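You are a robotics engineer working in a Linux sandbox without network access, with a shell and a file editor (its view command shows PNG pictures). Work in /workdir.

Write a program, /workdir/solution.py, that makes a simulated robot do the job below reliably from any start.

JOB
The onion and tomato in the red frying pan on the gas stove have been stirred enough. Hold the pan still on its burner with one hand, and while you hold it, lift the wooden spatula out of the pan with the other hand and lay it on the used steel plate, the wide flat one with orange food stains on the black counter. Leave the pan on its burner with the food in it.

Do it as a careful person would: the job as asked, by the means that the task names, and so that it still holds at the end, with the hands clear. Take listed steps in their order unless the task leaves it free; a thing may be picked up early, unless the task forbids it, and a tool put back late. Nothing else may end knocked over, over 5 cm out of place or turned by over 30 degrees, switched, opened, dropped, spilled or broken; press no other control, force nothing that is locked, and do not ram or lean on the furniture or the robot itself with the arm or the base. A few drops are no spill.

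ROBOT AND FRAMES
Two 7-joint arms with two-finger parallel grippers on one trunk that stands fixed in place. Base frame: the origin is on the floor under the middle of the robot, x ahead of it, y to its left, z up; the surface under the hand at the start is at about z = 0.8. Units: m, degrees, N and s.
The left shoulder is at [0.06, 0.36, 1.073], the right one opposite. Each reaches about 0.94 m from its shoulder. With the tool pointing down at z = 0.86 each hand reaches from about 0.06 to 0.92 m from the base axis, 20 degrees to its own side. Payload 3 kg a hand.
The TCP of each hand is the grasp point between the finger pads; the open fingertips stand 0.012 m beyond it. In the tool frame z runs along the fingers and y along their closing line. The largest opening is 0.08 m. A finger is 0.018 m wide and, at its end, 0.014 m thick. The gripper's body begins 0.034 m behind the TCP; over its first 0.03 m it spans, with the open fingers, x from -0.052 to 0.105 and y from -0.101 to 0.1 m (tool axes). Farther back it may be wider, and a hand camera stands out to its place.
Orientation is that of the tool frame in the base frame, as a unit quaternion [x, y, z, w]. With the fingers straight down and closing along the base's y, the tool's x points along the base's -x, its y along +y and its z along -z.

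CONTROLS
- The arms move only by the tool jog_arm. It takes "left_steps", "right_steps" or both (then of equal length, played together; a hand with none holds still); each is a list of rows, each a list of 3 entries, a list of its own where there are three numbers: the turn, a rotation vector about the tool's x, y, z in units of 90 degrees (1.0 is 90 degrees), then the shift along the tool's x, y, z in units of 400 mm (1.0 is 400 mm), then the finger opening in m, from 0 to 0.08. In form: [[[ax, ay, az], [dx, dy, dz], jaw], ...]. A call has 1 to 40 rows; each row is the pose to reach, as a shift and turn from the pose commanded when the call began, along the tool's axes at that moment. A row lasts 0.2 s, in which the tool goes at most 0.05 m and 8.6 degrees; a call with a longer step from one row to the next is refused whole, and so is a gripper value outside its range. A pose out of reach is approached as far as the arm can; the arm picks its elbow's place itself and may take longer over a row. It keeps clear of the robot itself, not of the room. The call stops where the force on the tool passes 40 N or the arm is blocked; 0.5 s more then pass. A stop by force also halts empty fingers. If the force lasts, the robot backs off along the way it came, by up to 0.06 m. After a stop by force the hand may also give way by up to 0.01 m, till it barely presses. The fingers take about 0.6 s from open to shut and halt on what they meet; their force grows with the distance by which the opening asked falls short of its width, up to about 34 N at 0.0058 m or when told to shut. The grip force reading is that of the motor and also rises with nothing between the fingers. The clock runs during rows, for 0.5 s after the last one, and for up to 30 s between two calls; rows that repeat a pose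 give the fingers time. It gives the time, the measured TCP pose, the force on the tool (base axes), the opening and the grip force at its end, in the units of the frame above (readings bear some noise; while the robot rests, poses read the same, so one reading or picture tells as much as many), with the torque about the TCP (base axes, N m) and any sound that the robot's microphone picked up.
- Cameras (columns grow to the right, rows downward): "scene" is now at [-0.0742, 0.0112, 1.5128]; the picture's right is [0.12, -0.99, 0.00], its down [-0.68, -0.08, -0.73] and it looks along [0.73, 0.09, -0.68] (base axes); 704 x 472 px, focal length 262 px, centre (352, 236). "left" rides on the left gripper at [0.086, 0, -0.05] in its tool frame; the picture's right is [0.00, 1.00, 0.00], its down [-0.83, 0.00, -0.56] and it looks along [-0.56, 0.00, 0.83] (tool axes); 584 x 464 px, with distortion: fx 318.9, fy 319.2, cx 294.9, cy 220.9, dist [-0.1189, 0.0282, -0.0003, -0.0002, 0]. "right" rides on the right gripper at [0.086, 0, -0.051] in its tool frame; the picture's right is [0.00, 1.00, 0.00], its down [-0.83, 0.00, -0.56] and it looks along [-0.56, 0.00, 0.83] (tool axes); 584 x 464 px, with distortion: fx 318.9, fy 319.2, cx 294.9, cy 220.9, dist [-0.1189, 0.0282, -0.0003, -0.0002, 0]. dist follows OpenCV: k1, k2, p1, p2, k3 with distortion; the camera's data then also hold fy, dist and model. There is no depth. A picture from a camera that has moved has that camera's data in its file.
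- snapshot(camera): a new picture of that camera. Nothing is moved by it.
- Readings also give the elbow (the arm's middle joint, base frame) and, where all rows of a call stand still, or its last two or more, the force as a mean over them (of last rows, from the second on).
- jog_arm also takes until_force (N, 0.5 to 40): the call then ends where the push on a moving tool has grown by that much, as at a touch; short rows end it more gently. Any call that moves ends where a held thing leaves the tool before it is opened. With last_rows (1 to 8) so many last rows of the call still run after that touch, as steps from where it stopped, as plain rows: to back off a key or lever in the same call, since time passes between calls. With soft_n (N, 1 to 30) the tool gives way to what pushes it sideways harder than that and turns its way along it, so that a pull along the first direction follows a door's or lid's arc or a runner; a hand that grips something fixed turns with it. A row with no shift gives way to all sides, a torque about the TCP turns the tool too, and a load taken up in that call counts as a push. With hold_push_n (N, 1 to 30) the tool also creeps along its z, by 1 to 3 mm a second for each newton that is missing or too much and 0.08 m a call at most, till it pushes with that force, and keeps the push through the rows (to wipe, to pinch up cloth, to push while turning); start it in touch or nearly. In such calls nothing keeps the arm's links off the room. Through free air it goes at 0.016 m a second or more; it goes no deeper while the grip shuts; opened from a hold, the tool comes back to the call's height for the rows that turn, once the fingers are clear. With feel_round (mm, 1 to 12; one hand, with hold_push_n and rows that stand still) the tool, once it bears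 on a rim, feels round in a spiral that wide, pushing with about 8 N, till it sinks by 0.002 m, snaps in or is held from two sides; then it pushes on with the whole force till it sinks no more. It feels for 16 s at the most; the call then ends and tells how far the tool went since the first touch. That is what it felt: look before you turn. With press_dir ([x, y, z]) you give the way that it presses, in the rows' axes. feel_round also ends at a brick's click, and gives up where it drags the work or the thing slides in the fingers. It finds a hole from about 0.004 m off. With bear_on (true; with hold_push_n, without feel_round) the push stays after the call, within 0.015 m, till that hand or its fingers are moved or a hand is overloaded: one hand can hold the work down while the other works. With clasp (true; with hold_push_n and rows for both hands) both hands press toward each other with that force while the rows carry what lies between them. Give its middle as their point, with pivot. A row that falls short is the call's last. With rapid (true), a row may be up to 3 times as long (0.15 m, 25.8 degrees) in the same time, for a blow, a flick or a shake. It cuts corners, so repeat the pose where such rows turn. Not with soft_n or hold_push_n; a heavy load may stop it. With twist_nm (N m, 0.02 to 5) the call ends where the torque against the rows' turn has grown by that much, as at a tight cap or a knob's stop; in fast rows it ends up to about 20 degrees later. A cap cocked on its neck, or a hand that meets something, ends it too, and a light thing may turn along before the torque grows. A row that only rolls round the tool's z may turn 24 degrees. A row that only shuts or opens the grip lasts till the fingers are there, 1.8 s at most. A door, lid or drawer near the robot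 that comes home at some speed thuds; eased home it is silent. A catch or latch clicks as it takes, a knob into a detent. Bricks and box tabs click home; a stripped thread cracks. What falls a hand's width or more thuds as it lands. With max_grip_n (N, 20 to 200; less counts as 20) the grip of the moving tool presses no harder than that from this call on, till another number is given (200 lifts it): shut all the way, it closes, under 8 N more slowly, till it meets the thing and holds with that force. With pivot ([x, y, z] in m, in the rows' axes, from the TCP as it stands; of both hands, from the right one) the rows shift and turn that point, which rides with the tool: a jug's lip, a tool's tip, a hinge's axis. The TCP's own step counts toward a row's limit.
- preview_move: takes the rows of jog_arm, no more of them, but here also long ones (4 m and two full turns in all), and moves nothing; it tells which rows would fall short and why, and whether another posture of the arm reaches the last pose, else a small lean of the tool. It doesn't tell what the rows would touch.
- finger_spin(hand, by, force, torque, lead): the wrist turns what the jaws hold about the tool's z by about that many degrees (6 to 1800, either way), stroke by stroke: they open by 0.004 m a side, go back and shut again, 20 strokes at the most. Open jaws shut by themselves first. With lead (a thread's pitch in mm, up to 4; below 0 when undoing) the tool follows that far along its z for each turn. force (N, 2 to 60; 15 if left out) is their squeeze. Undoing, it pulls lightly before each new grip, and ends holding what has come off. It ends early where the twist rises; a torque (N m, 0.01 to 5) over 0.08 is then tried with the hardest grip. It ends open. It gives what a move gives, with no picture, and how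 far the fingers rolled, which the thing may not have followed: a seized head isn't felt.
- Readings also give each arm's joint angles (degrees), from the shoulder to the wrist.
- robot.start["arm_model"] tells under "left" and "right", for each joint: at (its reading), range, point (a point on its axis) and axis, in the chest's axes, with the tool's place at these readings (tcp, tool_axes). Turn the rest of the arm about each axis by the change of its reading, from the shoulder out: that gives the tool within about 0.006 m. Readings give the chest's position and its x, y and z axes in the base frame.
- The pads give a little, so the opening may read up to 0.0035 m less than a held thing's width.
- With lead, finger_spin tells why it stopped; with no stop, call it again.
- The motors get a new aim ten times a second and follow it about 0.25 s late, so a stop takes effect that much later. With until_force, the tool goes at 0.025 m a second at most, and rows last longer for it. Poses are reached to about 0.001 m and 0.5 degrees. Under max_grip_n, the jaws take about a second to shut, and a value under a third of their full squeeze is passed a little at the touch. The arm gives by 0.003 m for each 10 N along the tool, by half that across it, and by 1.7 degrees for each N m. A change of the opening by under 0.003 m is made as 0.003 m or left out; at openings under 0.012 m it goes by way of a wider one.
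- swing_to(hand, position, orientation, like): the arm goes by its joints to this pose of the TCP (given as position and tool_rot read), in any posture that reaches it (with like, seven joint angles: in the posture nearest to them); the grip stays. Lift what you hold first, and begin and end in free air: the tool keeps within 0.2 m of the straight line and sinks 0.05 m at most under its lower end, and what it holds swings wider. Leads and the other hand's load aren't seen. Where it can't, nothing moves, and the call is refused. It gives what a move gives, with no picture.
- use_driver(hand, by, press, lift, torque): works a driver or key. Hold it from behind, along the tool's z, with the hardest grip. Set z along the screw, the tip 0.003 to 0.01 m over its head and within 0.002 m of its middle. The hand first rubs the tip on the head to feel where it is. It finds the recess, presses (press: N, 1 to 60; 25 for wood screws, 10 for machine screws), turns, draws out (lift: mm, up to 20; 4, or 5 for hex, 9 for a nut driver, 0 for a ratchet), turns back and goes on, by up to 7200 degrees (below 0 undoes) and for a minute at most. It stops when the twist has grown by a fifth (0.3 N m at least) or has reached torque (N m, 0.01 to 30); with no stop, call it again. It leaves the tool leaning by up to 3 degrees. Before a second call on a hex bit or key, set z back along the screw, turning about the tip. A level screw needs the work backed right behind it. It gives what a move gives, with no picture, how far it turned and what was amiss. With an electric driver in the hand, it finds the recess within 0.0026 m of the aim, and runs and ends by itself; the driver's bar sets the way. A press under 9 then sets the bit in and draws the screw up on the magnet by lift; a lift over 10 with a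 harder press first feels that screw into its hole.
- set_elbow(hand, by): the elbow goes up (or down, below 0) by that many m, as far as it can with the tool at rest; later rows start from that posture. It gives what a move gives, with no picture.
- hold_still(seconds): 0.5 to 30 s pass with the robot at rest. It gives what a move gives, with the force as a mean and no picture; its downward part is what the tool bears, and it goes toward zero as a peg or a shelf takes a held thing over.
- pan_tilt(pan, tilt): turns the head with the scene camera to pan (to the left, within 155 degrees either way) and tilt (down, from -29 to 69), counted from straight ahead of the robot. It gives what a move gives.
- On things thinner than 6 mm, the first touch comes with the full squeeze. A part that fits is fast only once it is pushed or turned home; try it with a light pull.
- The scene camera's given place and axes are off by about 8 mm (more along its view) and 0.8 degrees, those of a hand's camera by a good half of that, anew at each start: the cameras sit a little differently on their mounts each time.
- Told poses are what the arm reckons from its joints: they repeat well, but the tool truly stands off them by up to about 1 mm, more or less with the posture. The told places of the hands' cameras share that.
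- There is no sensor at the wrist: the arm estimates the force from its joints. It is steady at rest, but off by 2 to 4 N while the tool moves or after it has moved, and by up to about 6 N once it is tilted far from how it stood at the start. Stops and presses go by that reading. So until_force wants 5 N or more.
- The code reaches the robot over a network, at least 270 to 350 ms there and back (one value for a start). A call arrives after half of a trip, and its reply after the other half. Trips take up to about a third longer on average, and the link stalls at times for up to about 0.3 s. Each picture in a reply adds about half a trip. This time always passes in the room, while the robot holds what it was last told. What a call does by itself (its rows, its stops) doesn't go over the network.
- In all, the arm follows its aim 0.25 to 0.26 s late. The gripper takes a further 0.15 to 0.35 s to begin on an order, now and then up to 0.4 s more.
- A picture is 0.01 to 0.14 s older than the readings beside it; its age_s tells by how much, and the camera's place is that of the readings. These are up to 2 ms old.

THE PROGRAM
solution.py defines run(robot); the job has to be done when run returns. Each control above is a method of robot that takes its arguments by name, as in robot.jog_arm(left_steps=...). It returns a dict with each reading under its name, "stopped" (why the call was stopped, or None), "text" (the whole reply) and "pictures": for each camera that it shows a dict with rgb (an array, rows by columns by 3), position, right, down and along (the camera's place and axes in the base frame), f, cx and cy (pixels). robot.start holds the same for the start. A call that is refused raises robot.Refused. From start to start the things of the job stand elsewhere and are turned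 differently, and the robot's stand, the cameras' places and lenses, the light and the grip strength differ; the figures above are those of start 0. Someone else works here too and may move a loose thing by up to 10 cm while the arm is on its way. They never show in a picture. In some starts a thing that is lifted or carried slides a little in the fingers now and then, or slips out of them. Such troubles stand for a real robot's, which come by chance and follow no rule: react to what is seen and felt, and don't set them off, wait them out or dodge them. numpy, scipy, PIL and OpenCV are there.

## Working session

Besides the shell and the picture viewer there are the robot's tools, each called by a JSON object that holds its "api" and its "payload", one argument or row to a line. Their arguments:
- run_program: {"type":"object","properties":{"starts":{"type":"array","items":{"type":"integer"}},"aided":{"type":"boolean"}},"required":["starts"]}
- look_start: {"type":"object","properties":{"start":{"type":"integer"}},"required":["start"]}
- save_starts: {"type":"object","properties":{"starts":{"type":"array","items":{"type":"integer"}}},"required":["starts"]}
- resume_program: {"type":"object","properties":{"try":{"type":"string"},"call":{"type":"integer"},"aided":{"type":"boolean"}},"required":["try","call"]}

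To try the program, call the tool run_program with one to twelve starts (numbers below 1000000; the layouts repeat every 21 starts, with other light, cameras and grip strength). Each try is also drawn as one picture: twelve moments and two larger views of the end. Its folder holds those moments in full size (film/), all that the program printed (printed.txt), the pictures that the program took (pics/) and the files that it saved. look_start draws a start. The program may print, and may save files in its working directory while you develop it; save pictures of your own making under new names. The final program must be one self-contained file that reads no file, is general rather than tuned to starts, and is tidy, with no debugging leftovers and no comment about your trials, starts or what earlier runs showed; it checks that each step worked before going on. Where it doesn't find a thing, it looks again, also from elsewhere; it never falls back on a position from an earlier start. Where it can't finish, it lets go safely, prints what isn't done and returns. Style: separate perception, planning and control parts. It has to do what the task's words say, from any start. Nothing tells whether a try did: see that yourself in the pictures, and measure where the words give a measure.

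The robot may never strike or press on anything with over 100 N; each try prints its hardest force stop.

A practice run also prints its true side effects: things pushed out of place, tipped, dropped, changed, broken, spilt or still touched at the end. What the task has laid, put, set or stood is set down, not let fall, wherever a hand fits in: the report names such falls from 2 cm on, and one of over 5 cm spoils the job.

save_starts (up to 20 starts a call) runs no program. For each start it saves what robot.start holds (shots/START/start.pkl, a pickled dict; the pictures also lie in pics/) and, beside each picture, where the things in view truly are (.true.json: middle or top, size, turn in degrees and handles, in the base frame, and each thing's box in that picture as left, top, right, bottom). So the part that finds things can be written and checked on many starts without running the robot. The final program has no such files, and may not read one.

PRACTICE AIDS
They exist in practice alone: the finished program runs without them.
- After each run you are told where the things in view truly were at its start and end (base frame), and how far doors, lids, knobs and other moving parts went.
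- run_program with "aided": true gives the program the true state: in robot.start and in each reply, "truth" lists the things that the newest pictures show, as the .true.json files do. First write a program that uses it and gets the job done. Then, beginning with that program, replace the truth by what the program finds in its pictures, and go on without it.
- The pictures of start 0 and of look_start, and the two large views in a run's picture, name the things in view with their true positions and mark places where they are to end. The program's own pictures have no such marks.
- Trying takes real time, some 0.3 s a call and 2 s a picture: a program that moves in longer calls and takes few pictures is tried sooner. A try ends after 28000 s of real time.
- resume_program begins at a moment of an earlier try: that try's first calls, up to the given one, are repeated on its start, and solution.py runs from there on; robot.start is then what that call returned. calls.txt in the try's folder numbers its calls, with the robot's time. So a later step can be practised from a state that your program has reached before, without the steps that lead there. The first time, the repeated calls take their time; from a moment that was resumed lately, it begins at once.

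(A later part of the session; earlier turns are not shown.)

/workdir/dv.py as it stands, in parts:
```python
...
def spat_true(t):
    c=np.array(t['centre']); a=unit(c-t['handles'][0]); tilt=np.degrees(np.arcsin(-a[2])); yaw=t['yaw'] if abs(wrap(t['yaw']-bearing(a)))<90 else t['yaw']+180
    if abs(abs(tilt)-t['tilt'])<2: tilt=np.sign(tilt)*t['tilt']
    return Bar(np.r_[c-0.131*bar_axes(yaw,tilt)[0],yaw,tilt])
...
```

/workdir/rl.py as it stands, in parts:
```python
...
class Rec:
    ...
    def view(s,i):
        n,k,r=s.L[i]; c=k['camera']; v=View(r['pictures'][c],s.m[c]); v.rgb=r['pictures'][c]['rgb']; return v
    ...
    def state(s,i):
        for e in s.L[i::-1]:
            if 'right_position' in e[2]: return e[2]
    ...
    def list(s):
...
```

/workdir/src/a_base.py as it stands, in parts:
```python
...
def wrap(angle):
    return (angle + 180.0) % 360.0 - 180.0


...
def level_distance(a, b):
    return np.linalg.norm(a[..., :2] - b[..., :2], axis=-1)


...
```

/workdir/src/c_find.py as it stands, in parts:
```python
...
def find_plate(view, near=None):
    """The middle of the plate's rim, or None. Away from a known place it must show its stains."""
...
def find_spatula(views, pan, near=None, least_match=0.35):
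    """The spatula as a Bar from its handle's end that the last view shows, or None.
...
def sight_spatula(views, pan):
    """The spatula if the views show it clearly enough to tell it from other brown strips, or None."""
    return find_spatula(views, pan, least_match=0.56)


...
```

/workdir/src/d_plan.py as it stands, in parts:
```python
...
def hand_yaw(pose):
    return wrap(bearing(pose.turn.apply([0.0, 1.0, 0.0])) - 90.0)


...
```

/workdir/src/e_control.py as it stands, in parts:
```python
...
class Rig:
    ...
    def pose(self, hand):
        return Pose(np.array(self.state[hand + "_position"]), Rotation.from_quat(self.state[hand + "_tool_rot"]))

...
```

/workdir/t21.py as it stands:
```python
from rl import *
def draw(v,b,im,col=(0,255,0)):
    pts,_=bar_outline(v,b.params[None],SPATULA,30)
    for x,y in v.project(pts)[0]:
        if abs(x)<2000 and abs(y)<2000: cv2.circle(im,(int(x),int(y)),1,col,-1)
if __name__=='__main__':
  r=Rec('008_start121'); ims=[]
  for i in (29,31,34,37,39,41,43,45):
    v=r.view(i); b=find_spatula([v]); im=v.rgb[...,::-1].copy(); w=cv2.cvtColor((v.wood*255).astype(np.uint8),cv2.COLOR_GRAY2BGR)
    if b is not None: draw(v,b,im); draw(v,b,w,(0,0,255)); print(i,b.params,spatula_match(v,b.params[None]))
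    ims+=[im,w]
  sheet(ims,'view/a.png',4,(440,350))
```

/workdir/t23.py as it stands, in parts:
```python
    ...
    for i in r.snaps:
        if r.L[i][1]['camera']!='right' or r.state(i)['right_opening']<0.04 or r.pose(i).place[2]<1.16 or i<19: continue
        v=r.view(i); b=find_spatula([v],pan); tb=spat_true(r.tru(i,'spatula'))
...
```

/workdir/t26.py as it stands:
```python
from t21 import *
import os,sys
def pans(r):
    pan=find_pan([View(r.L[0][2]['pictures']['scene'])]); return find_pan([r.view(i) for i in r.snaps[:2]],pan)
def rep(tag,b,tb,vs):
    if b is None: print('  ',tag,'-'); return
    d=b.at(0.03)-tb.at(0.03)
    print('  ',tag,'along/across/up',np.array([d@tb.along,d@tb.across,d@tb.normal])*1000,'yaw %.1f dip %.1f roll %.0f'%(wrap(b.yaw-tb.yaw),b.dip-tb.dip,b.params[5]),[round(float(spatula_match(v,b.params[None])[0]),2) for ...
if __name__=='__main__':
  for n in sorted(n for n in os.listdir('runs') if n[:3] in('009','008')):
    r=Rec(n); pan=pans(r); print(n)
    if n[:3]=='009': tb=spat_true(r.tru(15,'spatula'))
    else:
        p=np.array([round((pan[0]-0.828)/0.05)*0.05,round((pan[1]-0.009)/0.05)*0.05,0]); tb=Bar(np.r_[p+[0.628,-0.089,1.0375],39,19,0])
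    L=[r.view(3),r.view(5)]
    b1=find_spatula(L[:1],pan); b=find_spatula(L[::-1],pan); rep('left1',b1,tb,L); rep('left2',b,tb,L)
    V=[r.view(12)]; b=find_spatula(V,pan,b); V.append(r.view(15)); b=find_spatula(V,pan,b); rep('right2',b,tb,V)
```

```bash
cd /workdir && cat > t27.py <<'E'
from t26 import *
for n in sorted(n for n in os.listdir('runs') if n[:3] in('009',)):
    r=Rec(n); pan=pans(r); print(n)
    # groups of pictures with the spatula at rest in one place
    groups={}
    for i in r.snaps:
        if i<19 or r.L[i][1]['camera']!='right' or r.state(i)['right_opening']<0.04: continue
        t=r.tru(i,'spatula'); groups.setdefault(tuple(np.round(np.array(t['centre'])*200).astype(int)),[]).append(i)
    for g in groups.values():
        tb=spat_true(r.tru(g[0],'spatula'))
        high=[i for i in g if r.pose(i).place[2]>1.16][:4]; low=[i for i in g if r.pose(i).place[2]<=1.16 and abs(wrap(hand_yaw(r.pose(i))-tb.yaw))<30]
        if not high: continue
        print(' group',high,low,tb.params)
        H=[r.view(i) for i in high]
        for (i,j) in combinations(range(len(H))[::-1],2):
            b=sight_spatula([H[i],H[j]],pan); rep(f'pair {high[i]},{high[j]}',b,tb,[H[i],H[j]])
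        if len(H)==4: H=H[::-1]
        V=None
        for v in H:
            b=sight_spatula([v],pan)
            if b is not None: V=[v]; break
        if V is None:
            for p in combinations(H[::-1],2):
                b=sight_spatula(p,pan)
                if b is not None: V=list(p); break
        for i in low[:2] if n!='009_start116' else (45,48):
            V.append(r.view(i)); b=find_spatula(V,pan,b); rep(f'close {i}',b,tb,V)
            pl=np.array(r.tru(i,'plate')['centre']); s=find_plate(V[-1],np.r_[pl[:2],0.821]); print('        plate',None if s is None else s-pl,round(level_distance(pl,tb.end),2))
E
time python t27.py
```

```text
009_start110
 group [27, 29, 31, 33] [39, 42] [ 0.457 -0.298  0.804 81.     0.   ]
   pair 33,31 -
   pair 33,29 -
   pair 33,27 -
   pair 31,29 along/across/up [ 0.591  1.247 -0.74 ] yaw -0.2 dip -0.3 roll 0 [0.68, 0.64]
   pair 31,27 along/across/up [0.385 1.402 2.103] yaw -0.2 dip 0.4 roll -5 [0.68, 0.6]
   pair 29,27 along/across/up [-0.101  1.242  1.149] yaw -0.1 dip -0.2 roll -6 [0.64, 0.61]
   close 39 along/across/up [ 0.249  1.115 -0.623] yaw -0.3 dip 0.9 roll -6 [0.68, 0.7]
        plate [-0.003 -0.006  0.011] 0.42
   close 42 along/across/up [-0.546  2.107  1.482] yaw -0.4 dip 1.3 roll -5 [0.65, 0.69, 0.55]
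        plate None 0.42
009_start113
 group [27, 29, 31, 33] [41, 44] [ 0.514 -0.271  0.809 77.    -5.   ]
   pair 33,31 -
   pair 33,29 -
   pair 33,27 -
   pair 31,29 along/across/up [ 2.584 -2.197 -2.681] yaw 0.2 dip 3.0 roll 19 [0.74, 0.73]
   pair 31,27 along/across/up [ 1.523 -1.633  0.501] yaw 0.2 dip 0.3 roll -3 [0.72, 0.61]
   pair 29,27 along/across/up [ 1.168 -1.767  0.585] yaw 0.4 dip 0.3 roll -3 [0.64, 0.62]
   close 41 along/across/up [ 2.013 -2.117 -0.689] yaw 0.6 dip -2.5 roll 0 [0.73, 0.67]
        plate [ 0.001 -0.     0.01 ] 0.07
   close 44 along/across/up [ 2.029 -2.3   -1.472] yaw 0.6 dip -2.4 roll 0 [0.72, 0.67, 0.45]
        plate [0.001 0.    0.01 ] 0.07
009_start114
 group [27, 29, 31, 33] [39, 42, 45] [ 0.326 -0.145  0.806 46.    -6.275]
   pair 33,31 -
   pair 33,29 -
   pair 33,27 -
   pair 31,29 along/across/up [ 0.824 -1.181  1.806] yaw 0.2 dip 2.0 roll 1 [0.77, 0.75]
   pair 31,27 along/across/up [ 0.76   0.064 -0.798] yaw -0.6 dip 0.5 roll 2 [0.77, 0.76]
   pair 29,27 along/across/up [0.538 0.079 0.489] yaw -0.5 dip 1.0 roll -0 [0.74, 0.76]
   close 39 along/across/up [ 1.084  0.401 -1.433] yaw 0.4 dip 2.0 roll 6 [0.77, 0.68]
        plate [ 0.001 -0.004  0.012] 0.23
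   close 42 along/across/up [ 1.037 -1.006  1.859] yaw -0.4 dip 0.9 roll 6 [0.78, 0.64, 0.7]
        plate [ 0.001 -0.005  0.011] 0.23
009_start116
 group [27, 29, 31, 33] [41, 45, 48, 56, 60, 63] [ 0.428 -0.172  0.84  54.     3.554]
   pair 33,31 -
   pair 33,29 -
   pair 33,27 -
   pair 31,29 along/across/up [ 1.92   1.109 -0.959] yaw 1.4 dip 5.1 roll -79 [0.71, 0.71]
   pair 31,27 along/across/up [ 2.45  -0.101  5.232] yaw -0.2 dip 0.2 roll 86 [0.61, 0.67]
   pair 29,27 -
   close 45 along/across/up [ 2.107 -0.464  2.772] yaw -0.2 dip 0.2 roll 87 [0.64, 0.58, 0.43]
        plate [ 0.001 -0.     0.011] 0.1
   close 48 along/across/up [ 2.164 -0.859  2.981] yaw 0.2 dip 0.5 roll 87 [0.62, 0.56, 0.43, 0.61]
        plate [0.001 0.    0.01 ] 0.1
009_start119
 group [27, 29, 31, 33] [37, 40] [ 0.601 -0.124  0.804 85.     0.   ]
   pair 33,31 along/across/up [-0.757 -0.331  0.131] yaw -0.1 dip -0.3 roll 0 [0.69, 0.62]
   pair 33,29 along/across/up [-0.515 -0.661  1.455] yaw -0.3 dip -4.3 roll 0 [0.68, 0.46]
   pair 33,27 along/across/up [-0.377 -0.265  1.414] yaw -0.1 dip 0.4 roll -0 [0.7, 0.76]
   pair 31,29 -
   pair 31,27 along/across/up [-0.55  -1.167 -0.808] yaw 0.1 dip -0.4 roll 0 [0.63, 0.75]
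   pair 29,27 along/across/up [ 0.407 -2.699 -2.585] yaw 0.3 dip -1.2 roll -0 [0.42, 0.75]
   close 37 along/across/up [-1.292 -0.626  1.847] yaw 0.1 dip 1.1 roll -1 [0.68, 0.64]
        plate [ 0.001 -0.001  0.009] 0.16
   close 40 along/across/up [-1.425 -0.677  1.321] yaw -0.0 dip 1.2 roll -0 [0.66, 0.64, 0.58]
        plate None 0.16
 group [48] [50, 53] [ 0.597 -0.131  0.804 84.     0.   ]
   close 50 along/across/up [-0.124 -0.821  0.189] yaw 0.5 dip 0.0 roll -1 [0.63, 0.61]
        plate [ 0.001 -0.001  0.009] 0.16
   close 53 along/across/up [-0.714 -1.015  0.208] yaw 0.4 dip 1.0 roll -0 [0.58, 0.63, 0.58]
        plate None 0.16
009_start121
 group [23, 25, 36, 38] [28, 41] [ 0.649 -0.119  1.027 47.    15.   ]
   pair 38,36 along/across/up [ 0.672 -0.32  -2.071] yaw 0.5 dip -2.1 roll 0 [0.58, 0.71]
   pair 38,25 along/across/up [-3.918 -0.846  0.039] yaw 1.5 dip 0.4 roll -0 [0.57, 0.61]
   pair 38,23 along/across/up [ 1.199  0.546 -3.359] yaw -0.0 dip -2.7 roll 0 [0.55, 0.64]
   pair 36,25 along/across/up [-2.935 -0.73   1.117] yaw 0.4 dip -1.2 roll 1 [0.72, 0.6]
   pair 36,23 along/across/up [-3.462  0.587 -3.188] yaw -0.2 dip -2.0 roll -0 [0.7, 0.68]
   pair 25,23 along/across/up [-6.328  0.418 -0.517] yaw -0.2 dip -1.4 roll 0 [0.57, 0.7]
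   close 28 along/across/up [-0.378  1.148 -5.633] yaw -0.3 dip -4.1 roll 2 [0.56, 0.65]
        plate None 0.33
   close 41 along/across/up [-0.309  0.749 -5.139] yaw -0.2 dip -3.7 roll 1 [0.56, 0.58, 0.66]
        plate None 0.33
 group [53, 55, 57, 59] [67, 70] [ 0.355 -0.198  0.804 73.    -9.   ]
   pair 59,57 -
   pair 59,55 -
   pair 59,53 -
   pair 57,55 -
   pair 57,53 along/across/up [-1.662  2.958  0.745] yaw -0.8 dip 1.8 roll -0 [0.65, 0.62]
   pair 55,53 -
   close 67 along/across/up [-2.229  2.938  0.874] yaw -0.7 dip 1.3 roll 6 [0.65, 0.74]
        plate [-0.002 -0.004  0.01 ] 0.25
   close 70 along/across/up [-2.245  2.092  3.38 ] yaw -1.0 dip 0.7 roll 7 [0.65, 0.7, 0.62]
        plate None 0.25
009_start123
 group [27, 29, 31, 33] [41, 44] [ 0.451 -0.152  0.83  58.     5.   ]
   pair 33,31 -
   pair 33,29 -
   pair 33,27 -
   pair 31,29 along/across/up [ 15.666   3.405 -19.971] yaw -2.4 dip -6.8 roll -0 [0.6, 0.6]
   pair 31,27 along/across/up [-1.129 -0.694  0.705] yaw -0.8 dip 1.3 roll -20 [0.59, 0.72]
   pair 29,27 along/across/up [-0.233 -1.803 -1.85 ] yaw -0.3 dip -0.4 roll -1 [0.53, 0.71]
   close 41 along/across/up [ 6.22  -0.565  1.322] yaw -0.9 dip -0.7 roll 0 [0.54, 0.55]
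        plate [0.002 0.    0.01 ] 0.16
   close 44 along/across/up [1.524 0.167 0.204] yaw -0.4 dip 0.1 roll 1 [0.45, 0.49, 0.65]
        plate [ 0.   -0.    0.01] 0.16
009_start23
 group [23, 25] [28] [ 0.629 -0.037  1.032 40.    17.   ]
   pair 25,23 along/across/up [-1.536  2.578 -3.345] yaw 0.5 dip -1.9 roll 3 [0.68, 0.68]
   close 28 along/across/up [-1.873  2.209 -3.139] yaw 0.2 dip -2.3 roll 2 [0.67, 0.62]
        plate None 0.31
 group [41, 43, 45, 47] [59] [ 0.333 -0.302  0.808 38.    -4.508]
   pair 47,45 -
   pair 47,43 -
   pair 47,41 -
   pair 45,43 -
   pair 45,41 along/across/up [-0.616  1.89  -0.018] yaw 0.2 dip -0.6 roll -0 [0.43, 0.75]
   pair 43,41 along/across/up [ 0.849  1.474 -1.08 ] yaw -0.2 dip -0.0 roll -5 [0.66, 0.73]
   close 59 along/across/up [ 2.225  0.754 -0.116] yaw 0.1 dip 0.6 roll -0 [0.67, 0.68]
        plate [-0.001  0.001  0.01 ] 0.09
real	1m46.844s
user	1m46.166s
sys	0m1.683s
```

```bash
cd /workdir && ls && wc -l src/*.py && cat src/a_base.py src/b_view.py
```

```text
aided.py
ctl.py
dev.py
dv.py
ed.py
exp1.py
lg.py
mock.py
mock2.py
mounts.pkl
old
pics
rl.py
runs
sfm.py
sheet.py
shim.py
shim_drop.py
shots
solution.py
src
src_008
src_009
start0
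t1.py
t10.py
t11.py
t12.py
t2.py
t20.py
t21.py
t22.py
t23.py
t24.py
t25.py
t26.py
t27.py
t3.py
t4.py
t5.py
t6.py
t7.py
t8.py
t9.py
tr.py
view
  101 src/a_base.py
  153 src/b_view.py
  188 src/c_find.py
  245 src/d_plan.py
   83 src/e_control.py
  282 src/f_job.py
 1052 total
"""Hold the frying pan by its handle and move the wooden spatula to the used plate.

Perception fits outline models of the things to the pictures, planning turns the
results into hand poses, control moves the arms, and the job checks every step.
The left hand holds the pan and the right hand carries the spatula.
Lengths are in metres, angles in degrees, places in the base frame.
"""
from collections import namedtuple
from itertools import combinations

import cv2
import numpy as np
from scipy.spatial.transform import Rotation

UP = np.array([0.0, 0.0, 1.0])
COUNTER_Z = 0.8

# Sizes of the things; their places always come from the pictures.
PAN_RADIUS = 0.119
PAN_DEPTH = 0.047
PAN_HANDLE_REACH = 0.291
PLATE_RADIUS = 0.121
PLATE_RIM_Z = COUNTER_Z + 0.021
PLATE_FLOOR_RADIUS = 0.095
PLATE_FLOOR_Z = COUNTER_Z + 0.0045
SPATULA_LENGTH = 0.262
SPATULA_THICKNESS = 0.008

# The furniture, measured from the middle of the pan's rim.
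COUNTER_FRONT = 0.6
STOVE_FRONT = 0.15
STOVE_TOP = -0.075

# A bar's outline: half widths at distances from its free end, and half its thickness.
Shape = namedtuple("Shape", "stations half_widths half_thickness")
PAN_HANDLE = Shape((0.008, 0.025, 0.07, 0.12), (0.0135, 0.0155, 0.0145, 0.0135), 0.010)
SPATULA = Shape((0.008, 0.05, 0.08, 0.13, 0.15, 0.19),
                (0.0099, 0.0099, 0.0094, 0.0095, 0.0109, 0.0166), SPATULA_THICKNESS / 2)

# A hand's TCP and the rotation of its tool frame.
Pose = namedtuple("Pose", "place turn")
# How a bar sits in the fingers: the TCP's distance from the bar's end, its height over
# the bar's axis, and the angle by which the bar dips when the fingers point down.
Hold = namedtuple("Hold", "station height lean")


class Failure(Exception):
    """A step of the job could not be done."""


def heading(yaw):
    """Level unit vector(s) in the direction yaw."""
    yaw = np.radians(yaw)
    return np.stack([np.cos(yaw), np.sin(yaw), np.zeros_like(yaw)], axis=-1)


def bearing(vector):
    return np.degrees(np.arctan2(vector[..., 1], vector[..., 0]))


def wrap(angle):
    return (angle + 180.0) % 360.0 - 180.0


def unit(vector):
    return vector / np.linalg.norm(vector, axis=-1, keepdims=True)


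def dot(a, b):
    return np.sum(a * b, axis=-1, keepdims=True)


def level_distance(a, b):
    return np.linalg.norm(a[..., :2] - b[..., :2], axis=-1)


def ring(count):
    return heading(np.arange(count) * 360.0 / count)


def bar_axes(yaw, dip, roll=0.0):
    """Axes along, across and square to a bar that runs toward yaw, sinks by dip and is turned by roll."""
    dip, roll = np.radians(dip)[..., None], np.radians(roll)[..., None]
    ahead, left = heading(yaw), heading(yaw + 90.0)
    above = ahead * np.sin(dip) + UP * np.cos(dip)
    return (ahead * np.cos(dip) - UP * np.sin(dip), left * np.cos(roll) + above * np.sin(roll),
            above * np.cos(roll) - left * np.sin(roll))


class Bar:
    """A handle or shaft: its free end, the yaw and dip at which it runs on, and the spatula's roll."""

    def __init__(self, params):
        self.params = np.array(params, float)
        self.end, self.yaw, self.dip = self.params[:3], wrap(self.params[3]), self.params[4]
        self.along, self.across, self.normal = bar_axes(self.yaw, self.dip)

    def at(self, distance):
        return self.end + np.multiply.outer(distance, self.along)


# ------------------------------------------------------------------ perception

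class View:
    """One picture with its camera model and the feature images that the fits use."""

    def __init__(self, picture, mount_error=(0.0, 0.0, 0.0, 0.0)):
        """mount_error: the camera's shift along its own axes and its roll in degrees."""
        u, _, vt = np.linalg.svd(np.array([picture[k] for k in ("right", "down", "along")]).T)
        told_axes = u @ vt
        self.origin = np.asarray(picture["position"]) + told_axes @ mount_error[:3]
        self.axes = told_axes @ Rotation.from_euler("z", mount_error[3], degrees=True).as_matrix()
        self.focal = np.array([picture["f"], picture.get("fy", picture["f"])], np.float32)
        self.centre = np.array([picture["cx"], picture["cy"]], np.float32)
        self.dist = np.asarray(picture.get("dist", np.zeros(5)), np.float32)

        colour = cv2.GaussianBlur(picture["rgb"].astype(np.float32), (0, 0), 0.8)
        colour *= 60.0 / np.percentile(colour.mean(axis=2), 30)
        log = np.log(colour + 10.0)
        red, blue = log[..., 0] - log[..., 1], log[..., 2] - log[..., 1]
        self.light = np.log(colour.mean(axis=2) + 10.0)
        self.redness = red - np.median(red)
        self.yellowness = np.median(blue) - blue
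        bright = ramp(self.light, 4.6, 4.9)
        self.food = bright * ramp(self.redness, 0.15, 0.25) * ramp(self.yellowness, 1.1, 0.8)
        self.stain = bright * ramp(self.redness, 0.06, 0.1) * ramp(self.yellowness, 0.06, 0.12)
        self.steel = ramp(self.light, 4.3, 4.7) * ramp(np.hypot(self.redness, self.yellowness), 0.25, 0.15)
        self.wood = (ramp(self.redness, 0.05, 0.12) * ramp(self.redness, 0.30, 0.21)
                     * ramp(self.yellowness, 0.02, 0.09) * ramp(self.yellowness, 0.34, 0.24)
                     * ramp(self.light, 3.85, 4.2) * ramp(self.light, 5.15, 4.85))
        self.layers = np.dstack([self.light, self.redness, self.yellowness, self.wood]).astype(np.float32)

    def pixels(self, local):
        """Pixels of points given in the camera's axes; far outside where they are not in view."""
        depth = np.maximum(local[..., 2], 1e-4)
        x, y = local[..., 0] / depth, local[..., 1] / depth
        r2 = np.minimum(x * x + y * y, 4.0)
        k1, k2, p1, p2, k3 = self.dist
        radial = 1 + r2 * (k1 + r2 * (k2 + r2 * k3))
        bent = np.stack([x * radial + 2 * p1 * x * y + p2 * (r2 + 2 * x * x),
                         y * radial + 2 * p2 * x * y + p1 * (r2 + 2 * y * y)], axis=-1)
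        bent[r2 >= 4.0] = 9.0
        return (bent * self.focal + self.centre).astype(np.float32)

    def project(self, points):
        return self.pixels((points - self.origin).astype(np.float32) @ self.axes.astype(np.float32))

    def rays(self, pixels):
        matrix = np.array([[self.focal[0], 0, self.centre[0]], [0, self.focal[1], self.centre[1]], [0, 0, 1]])
        flat = cv2.undistortPoints(np.asarray(pixels, float).reshape(-1, 1, 2), matrix, self.dist)[:, 0]
        return np.c_[flat, np.ones(len(flat))] @ self.axes.T

    def on_level(self, pixels, height):
        """Where the pixels' rays come down to the given height(s)."""
        rays = self.rays(pixels)
        return self.origin + rays * ((height - self.origin[2]) / np.minimum(rays[:, 2], -1e-3))[:, None]

    def pixel_size(self, points):
        return np.linalg.norm(points - self.origin, axis=-1, keepdims=True) / self.focal[0]

    def sample(self, image, points):
        return read_pixels(image, self.project(points))

    def share(self, image, points):
        """The mean of a feature image over each row of points."""
        return np.nan_to_num(self.sample(image, points)).mean(axis=1)

    def across_edge(self, points, outward, gap):
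        """The layers just inside and just outside an outline, at least 1.5 pixels off it."""
        step = outward * np.maximum(gap, 1.5 * self.pixel_size(points))
        return self.sample(self.layers, points - step), self.sample(self.layers, points + step)


def ramp(values, zero, one):
    return np.clip((values - zero) / (one - zero), 0.0, 1.0)


def read_pixels(image, pixels):
    """Interpolated image values, NaN outside the picture."""
    rows = pixels.reshape(pixels.shape[0], -1, 2)
    values = cv2.remap(image, rows, None, cv2.INTER_LINEAR,
                       borderMode=cv2.BORDER_CONSTANT, borderValue=(np.nan,) * 4)
    return values.reshape(pixels.shape[:-1] + image.shape[2:])


def votes(contrast, scale):
    """Contrasts as bounded votes, so that no single strong edge rules a fit."""
    return np.nan_to_num(contrast / (np.abs(contrast) + scale))


def climb(score, guess, spread, rounds=14, crowd=160):
    """Cross-entropy search for the parameters with the highest score near a guess."""
    rng = np.random.default_rng(0)
    best = mean = np.array(guess, float)
    cover = np.diag(np.square(spread))
    for _ in range(rounds):
        tries = mean + rng.standard_normal((crowd, len(mean))) @ np.linalg.cholesky(cover).T
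        tries[0], tries[1] = best, mean
        scores = score(tries)
        elite = tries[np.argsort(-scores)[:crowd // 8]]
        cover = 0.25 * cover + 0.75 * (elite - mean).T @ (elite - mean) / len(elite)
        best, mean = elite[0], elite.mean(axis=0)
    return best, float(scores.max())


def coarse_to_fine(coarse, fine, guesses, spread):
    """Climbs a blunt score from every guess, and a sharp one from the best results."""
    rough = sorted((climb(coarse, guess, spread, rounds=10) for guess in guesses), key=lambda fit: -fit[1])
    return [climb(fine, guess, 0.6 * np.array(spread)) for guess, _ in rough[:4]]


def best_apart(candidates, scores, gaps, count):
    """The best candidates that differ from each other by more than gaps in some parameter."""
    chosen = []
    scores = np.array(scores, float)
    while len(chosen) < count and len(scores) and np.isfinite(scores.max()):
        chosen.append(candidates[np.argmax(scores)])
        scores[np.all(np.abs(candidates - chosen[-1]) <= gaps, axis=1)] = -np.inf
    return chosen


def in_chunks(score, candidates, size=4000):
    return np.concatenate([score(candidates[k:k + size]) for k in range(0, len(candidates), size)])


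def best_fit(fits, least_match):
    """The parameters of the best of some (parameters, match) pairs, or None if it is too weak."""
    params, match = max(fits, key=lambda fit: fit[1], default=(None, least_match))
    return params if match > least_match else None


def calibrate_hand_camera(picture, pose, opening):
    """The camera's mount error, from the borders between the dark pads and the light fingers, or None."""
    view = View(picture)
    border = np.vstack([np.linspace([0.0085, 0, 0.0105], [0.0085, 0, -0.004], 14),
                        np.linspace([0.0075, 0, -0.0045], [-0.0085, 0, -0.0045], 14)])

    def match(errors, gap):
        contrast = 0.0
        roll = Rotation.from_euler("z", errors[:, 3:], degrees=True).as_matrix()
        for sign in (1, -1):
            across = np.array([0, opening / 2 + 0.0097 + sign * gap, 0])
            points = pose.place + pose.turn.apply(np.vstack([border + across, border - across]))
            local = ((points - view.origin) @ view.axes - errors[:, None, :3]) @ roll
            contrast = contrast + sign * read_pixels(view.light, view.pixels(local))
        return votes(contrast, 0.4).mean(axis=1)

    side, depth = np.arange(-0.012, 0.0121, 0.001), np.arange(-0.02, 0.0201, 0.002)
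    grid = np.stack(np.meshgrid(side, side, depth, [0.0]), axis=-1).reshape(-1, 4)
    fits = [climb(lambda errors: match(errors, 0.0006), guess, [0.001, 0.001, 0.002, 0.4])
            for guess in best_apart(grid, match(grid, 0.0015), 0.003, 3)]
    return best_fit(fits, 0.5)
```

```bash
cd /workdir && cat src/c_find.py
```

```text
def disc(radius):
    return np.vstack([ring(6) * 0.3, ring(12) * 0.65, ring(18)]) * radius


def level_grid(x_range, y_range, step, heights):
    axes = [np.arange(low, high + step / 2, step) for low, high in (x_range, y_range)]
    return np.stack(np.meshgrid(*axes, heights), axis=-1).reshape(-1, 3)


def plate_match(view, centres, gap=0.0, count=72):
    """How well a steel disc of the plate's size stands out from the dark counter."""
    inside, outside = view.across_edge(centres[:, None] + PLATE_RADIUS * ring(count), ring(count), gap)
    steel = view.share(view.steel, centres[:, None] + disc(0.1))
    return votes(inside[..., 0] - outside[..., 0], 0.3).mean(axis=1) * ramp(steel, 0.1, 0.4)


def find_plate(view, near=None):
    """The middle of the plate's rim, or None. Away from a known place it must show its stains."""
    def match(tries):
        return plate_match(view, tries) - ((tries[:, 2] - PLATE_RIM_Z) / 0.03) ** 2

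    if near is None:
        grid = level_grid((0.1, 0.95), (-0.7, 0.7), 0.01, [PLATE_RIM_Z])
    else:
        grid = level_grid((-0.16, 0.16), (-0.16, 0.16), 0.008, [0.0]) + near
    fits = [climb(match, guess, [0.005, 0.005, 0.002], rounds=10)
            for guess in best_apart(grid, plate_match(view, grid, 0.012, 36), 0.04, 3)]
    if near is not None:
        return best_fit(fits, 0.3)
    return best_fit([fit for fit in fits if view.share(view.stain, fit[0] + disc(0.07)[None]) > 0.02], 0.42)


def pan_match(view, centres, gap=0.0, count=72):
    """How well a rim of the pan's size, dark within and light or red without, rings the food."""
    inside, outside = view.across_edge(centres[:, None] + PAN_RADIUS * ring(count), ring(count), gap)
    change = outside - inside
    rim = np.maximum(votes(change[..., 0], 0.3), votes(change[..., 1], 0.15)).mean(axis=1)
    food = view.share(view.food, centres[:, None] + disc(0.05) - 0.5 * PAN_DEPTH * UP)
    return rim * ramp(food, 0.0, 0.25)


def find_pan(views, near=None):
    """The middle of the rim of the pan with the food in it, or None."""
    def match(tries, gap=0.0, count=72):
        return np.mean([pan_match(view, tries, gap, count) for view in views], axis=0)

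    if near is None:
        grid = level_grid((0.35, 1.1), (-0.6, 0.6), 0.015, COUNTER_Z + np.arange(0.05, 0.28, 0.02))
    else:
        grid = level_grid((-0.15, 0.15), (-0.15, 0.15), 0.01, np.arange(-0.06, 0.061, 0.015)) + near
    guesses = best_apart(grid, in_chunks(lambda part: match(part, 0.012, 24), grid), 0.02, 8)
    fits = coarse_to_fine(lambda tries: match(tries, 0.005, 48), match, guesses, [0.013] * 3)
    return best_fit(fits, 0.35 if near is None else 0.25)


def bar_outline(view, params, shape, count):
    """Points on the silhouettes of bars, with their outward directions: both sides, then the end."""
    along, across, normal = (axis[:, None] for axis in bar_axes(*params[:, 3:].T))
    end = params[:, None, :3]
    sight = unit(end - view.origin)
    side = unit(np.cross(along, sight))
    stations = np.linspace(shape.stations[0], shape.stations[-1], count)[:, None]
    width = np.interp(stations, shape.stations, shape.half_widths) * np.abs(dot(side, across))
    height = shape.half_thickness * np.abs(dot(side, normal))
    half = (width ** 1.6 + height ** 1.6) ** (1 / 1.6)
    middle = end + stations * along

    back = unit(np.cross(side, sight))
    back = -back * np.sign(dot(back, along))
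    bulge = shape.half_thickness * (1.0 - np.abs(dot(back, along)))
    cap = end + bulge * back + np.linspace(-0.45, 0.45, count // 2)[:, None] * half[:, :1] * side
    points = np.concatenate([middle + half * side, middle - half * side, cap], axis=1)
    outward = np.concatenate([np.broadcast_to(side, middle.shape), np.broadcast_to(-side, middle.shape),
                              np.broadcast_to(back, cap.shape)], axis=1)
    return points, outward


def handle_match(view, params, gap=0.0):
    """How well a black bar stands out."""
    inside, outside = view.across_edge(*bar_outline(view, params, PAN_HANDLE, 30), gap)
    black = np.nan_to_num(ramp(inside[..., 0], 5.2, 4.4))
    return (black * votes(outside[..., 0] - inside[..., 0], 0.25)).mean(axis=1)


def handles_of(pan, yaws):
    """Parameters of handles that run toward the pan's middle in the directions yaws."""
    return np.c_[pan - PAN_HANDLE_REACH * heading(yaws) + 0.01 * UP, yaws, np.full(len(yaws), 5.0)]


def find_handle(views, pan):
    """The pan's handle as a Bar that every view shows, or None."""
    def match(tries):
        loose = (tries - handles_of(pan, tries[:, 3]))[:, [0, 1, 2, 4]] / [0.03, 0.03, 0.04, 20.0]
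        return np.mean([handle_match(view, tries) for view in views], axis=0) - np.sum(loose ** 2, axis=1)

    sweep = handles_of(pan, np.arange(-180.0, 180.0, 0.5))
    rough = sum(handle_match(view, sweep, 0.005) for view in views)
    params = best_fit([climb(match, guess, [0.003, 0.003, 0.004, 0.7, 1.5], rounds=18)
                       for guess in best_apart(sweep, rough, 3.0, 2)], 0.2)
    if params is None or min(handle_match(view, params[None])[0] for view in views) < 0.22:
        return None
    return Bar(params)


def spatula_match(view, params, gap=0.0, count=30):
    """How well a wooden shaft with a free end stands out; one seen end-on counts for nothing."""
    points, outward = bar_outline(view, params, SPATULA, count)
    inside, outside = view.across_edge(points, outward, gap)
    change = np.linalg.norm((outside - inside)[..., :3] * np.float32([1, 3, 3]), axis=-1)
    edges = 0.5 * np.nan_to_num(inside[..., 3] * (1.0 + votes(change, 0.3)) - outside[..., 3]).mean(axis=1)
    length = np.linalg.norm(view.project(points[:, 0]) - view.project(points[:, count - 1]), axis=1)
    return edges * ramp(length, 45.0, 90.0)


def lack_of_support(params, pan):
    """How far spatulas are from resting on the counter, on the stove or in the pan."""
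    along = bar_axes(params[:, 3], params[:, 4])[0]
    points = params[:, None, :3] + np.linspace(0.0, SPATULA_LENGTH, 7)[:, None] * along[:, None]
    behind_front = points[..., 0] - pan[0] + STOVE_FRONT
    ground = np.where(level_distance(points, pan) < PAN_RADIUS, pan[2] - PAN_DEPTH,
                      np.where(behind_front > 0, pan[2] + STOVE_TOP, COUNTER_Z))
    height = points[..., 2] - ground
    sunk = np.maximum(np.minimum(-height, behind_front), COUNTER_Z - points[..., 2]).max(axis=1)
    overhang = pan[0] - COUNTER_FRONT - points[:, 3, 0]
    return np.max([sunk, height.min(axis=1) - 0.03, overhang, np.zeros(len(params))], axis=0)


def spatula_guesses(view, count=12000):
    """Spatula poses through pairs of pixels that are joined by a strip of wood."""
    rng = np.random.default_rng(1)
    wood = cv2.blur(view.wood, (5, 5))
    spots = np.argwhere(wood > 0.7)[:, ::-1].astype(np.float32)
    if len(spots) == 0:
        return np.zeros((0, 6))
    first, second = (spots[rng.integers(len(spots), size=30000)] for _ in range(2))
    strip = first[:, None] + np.linspace(0, 1, 12, dtype=np.float32)[:, None] * (second - first)[:, None]
    joined = (read_pixels(wood, strip).min(axis=1) > 0.4) & (np.linalg.norm(second - first, axis=1) > 25)
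    if not joined.any():
        return np.zeros((0, 6))
    picks = rng.choice(np.flatnonzero(joined), 4 * count)
    heights = COUNTER_Z + np.maximum(rng.uniform(-0.03, 0.27, len(picks)), SPATULA_THICKNESS / 2)
    upper = view.on_level(first[picks], heights)
    run_length = np.linalg.norm(view.on_level(second[picks], heights) - upper, axis=1)
    fall = run_length * rng.uniform(-0.2, 0.7, len(picks))
    lower = view.on_level(second[picks], np.maximum(heights - fall, COUNTER_Z))
    span = np.linalg.norm(lower - upper, axis=1)
    along = unit(lower - upper)
    beyond = rng.uniform(0, 1, len(picks)) * (SPATULA.stations[-1] - span)
    params = np.c_[upper - beyond[:, None] * along, bearing(along), np.degrees(np.arcsin(-along[:, 2])),
                   np.zeros(len(picks))]
    return params[(span > 0.04) & (beyond > 0) & (np.abs(params[:, 4]) < 45) & (params[:, 0] > 0.05)][:count]


def find_spatula(views, pan, near=None, least_match=0.35):
    """The spatula as a Bar from its handle's end that the last view shows, or None.

    One view cannot tell a roll from a greater distance, so it takes the spatula to lie flat.
    """
    roll_cost = 0.06 if len(views) > 1 else 1.0

    def match(tries, gap=0.0, count=30):
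        seen = np.mean([spatula_match(view, tries, gap, count) for view in views], axis=0)
        return seen - (lack_of_support(tries, pan) / 0.04) ** 2 - roll_cost * np.abs(np.sin(np.radians(tries[:, 5])))

    def refine(guesses):
        fits = coarse_to_fine(lambda tries: match(tries, 0.004, 16), match, guesses, [0.008, 0.008, 0.008, 3, 4, 15])
        return best_fit([fit for fit in fits if spatula_match(views[-1], fit[0][None]) > 0.3], least_match)

    params = None if near is None else refine([near.params])
    if params is None:
        guesses = np.vstack([spatula_guesses(view) for view in views])
        if len(guesses):
            scores = in_chunks(lambda part: match(part, 0.006, 10), guesses)
            params = refine(best_apart(guesses, scores, [0.03, 0.03, 0.02, 15, 10, 30], 8))
    return None if params is None else Bar(params)


def sight_spatula(views, pan):
    """The spatula if the views show it clearly enough to tell it from other brown strips, or None."""
    return find_spatula(views, pan, least_match=0.56)


def lies_on_plate(spatula, plate):
    """Whether the spatula's middle and blade are well within the plate's rim."""
    points = spatula.at(SPATULA_LENGTH * np.array([0.5, 0.8]))
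    return bool(np.all(level_distance(points, plate) < 0.8 * PLATE_RADIUS) and points[0, 2] < plate[2] + 0.04)
```

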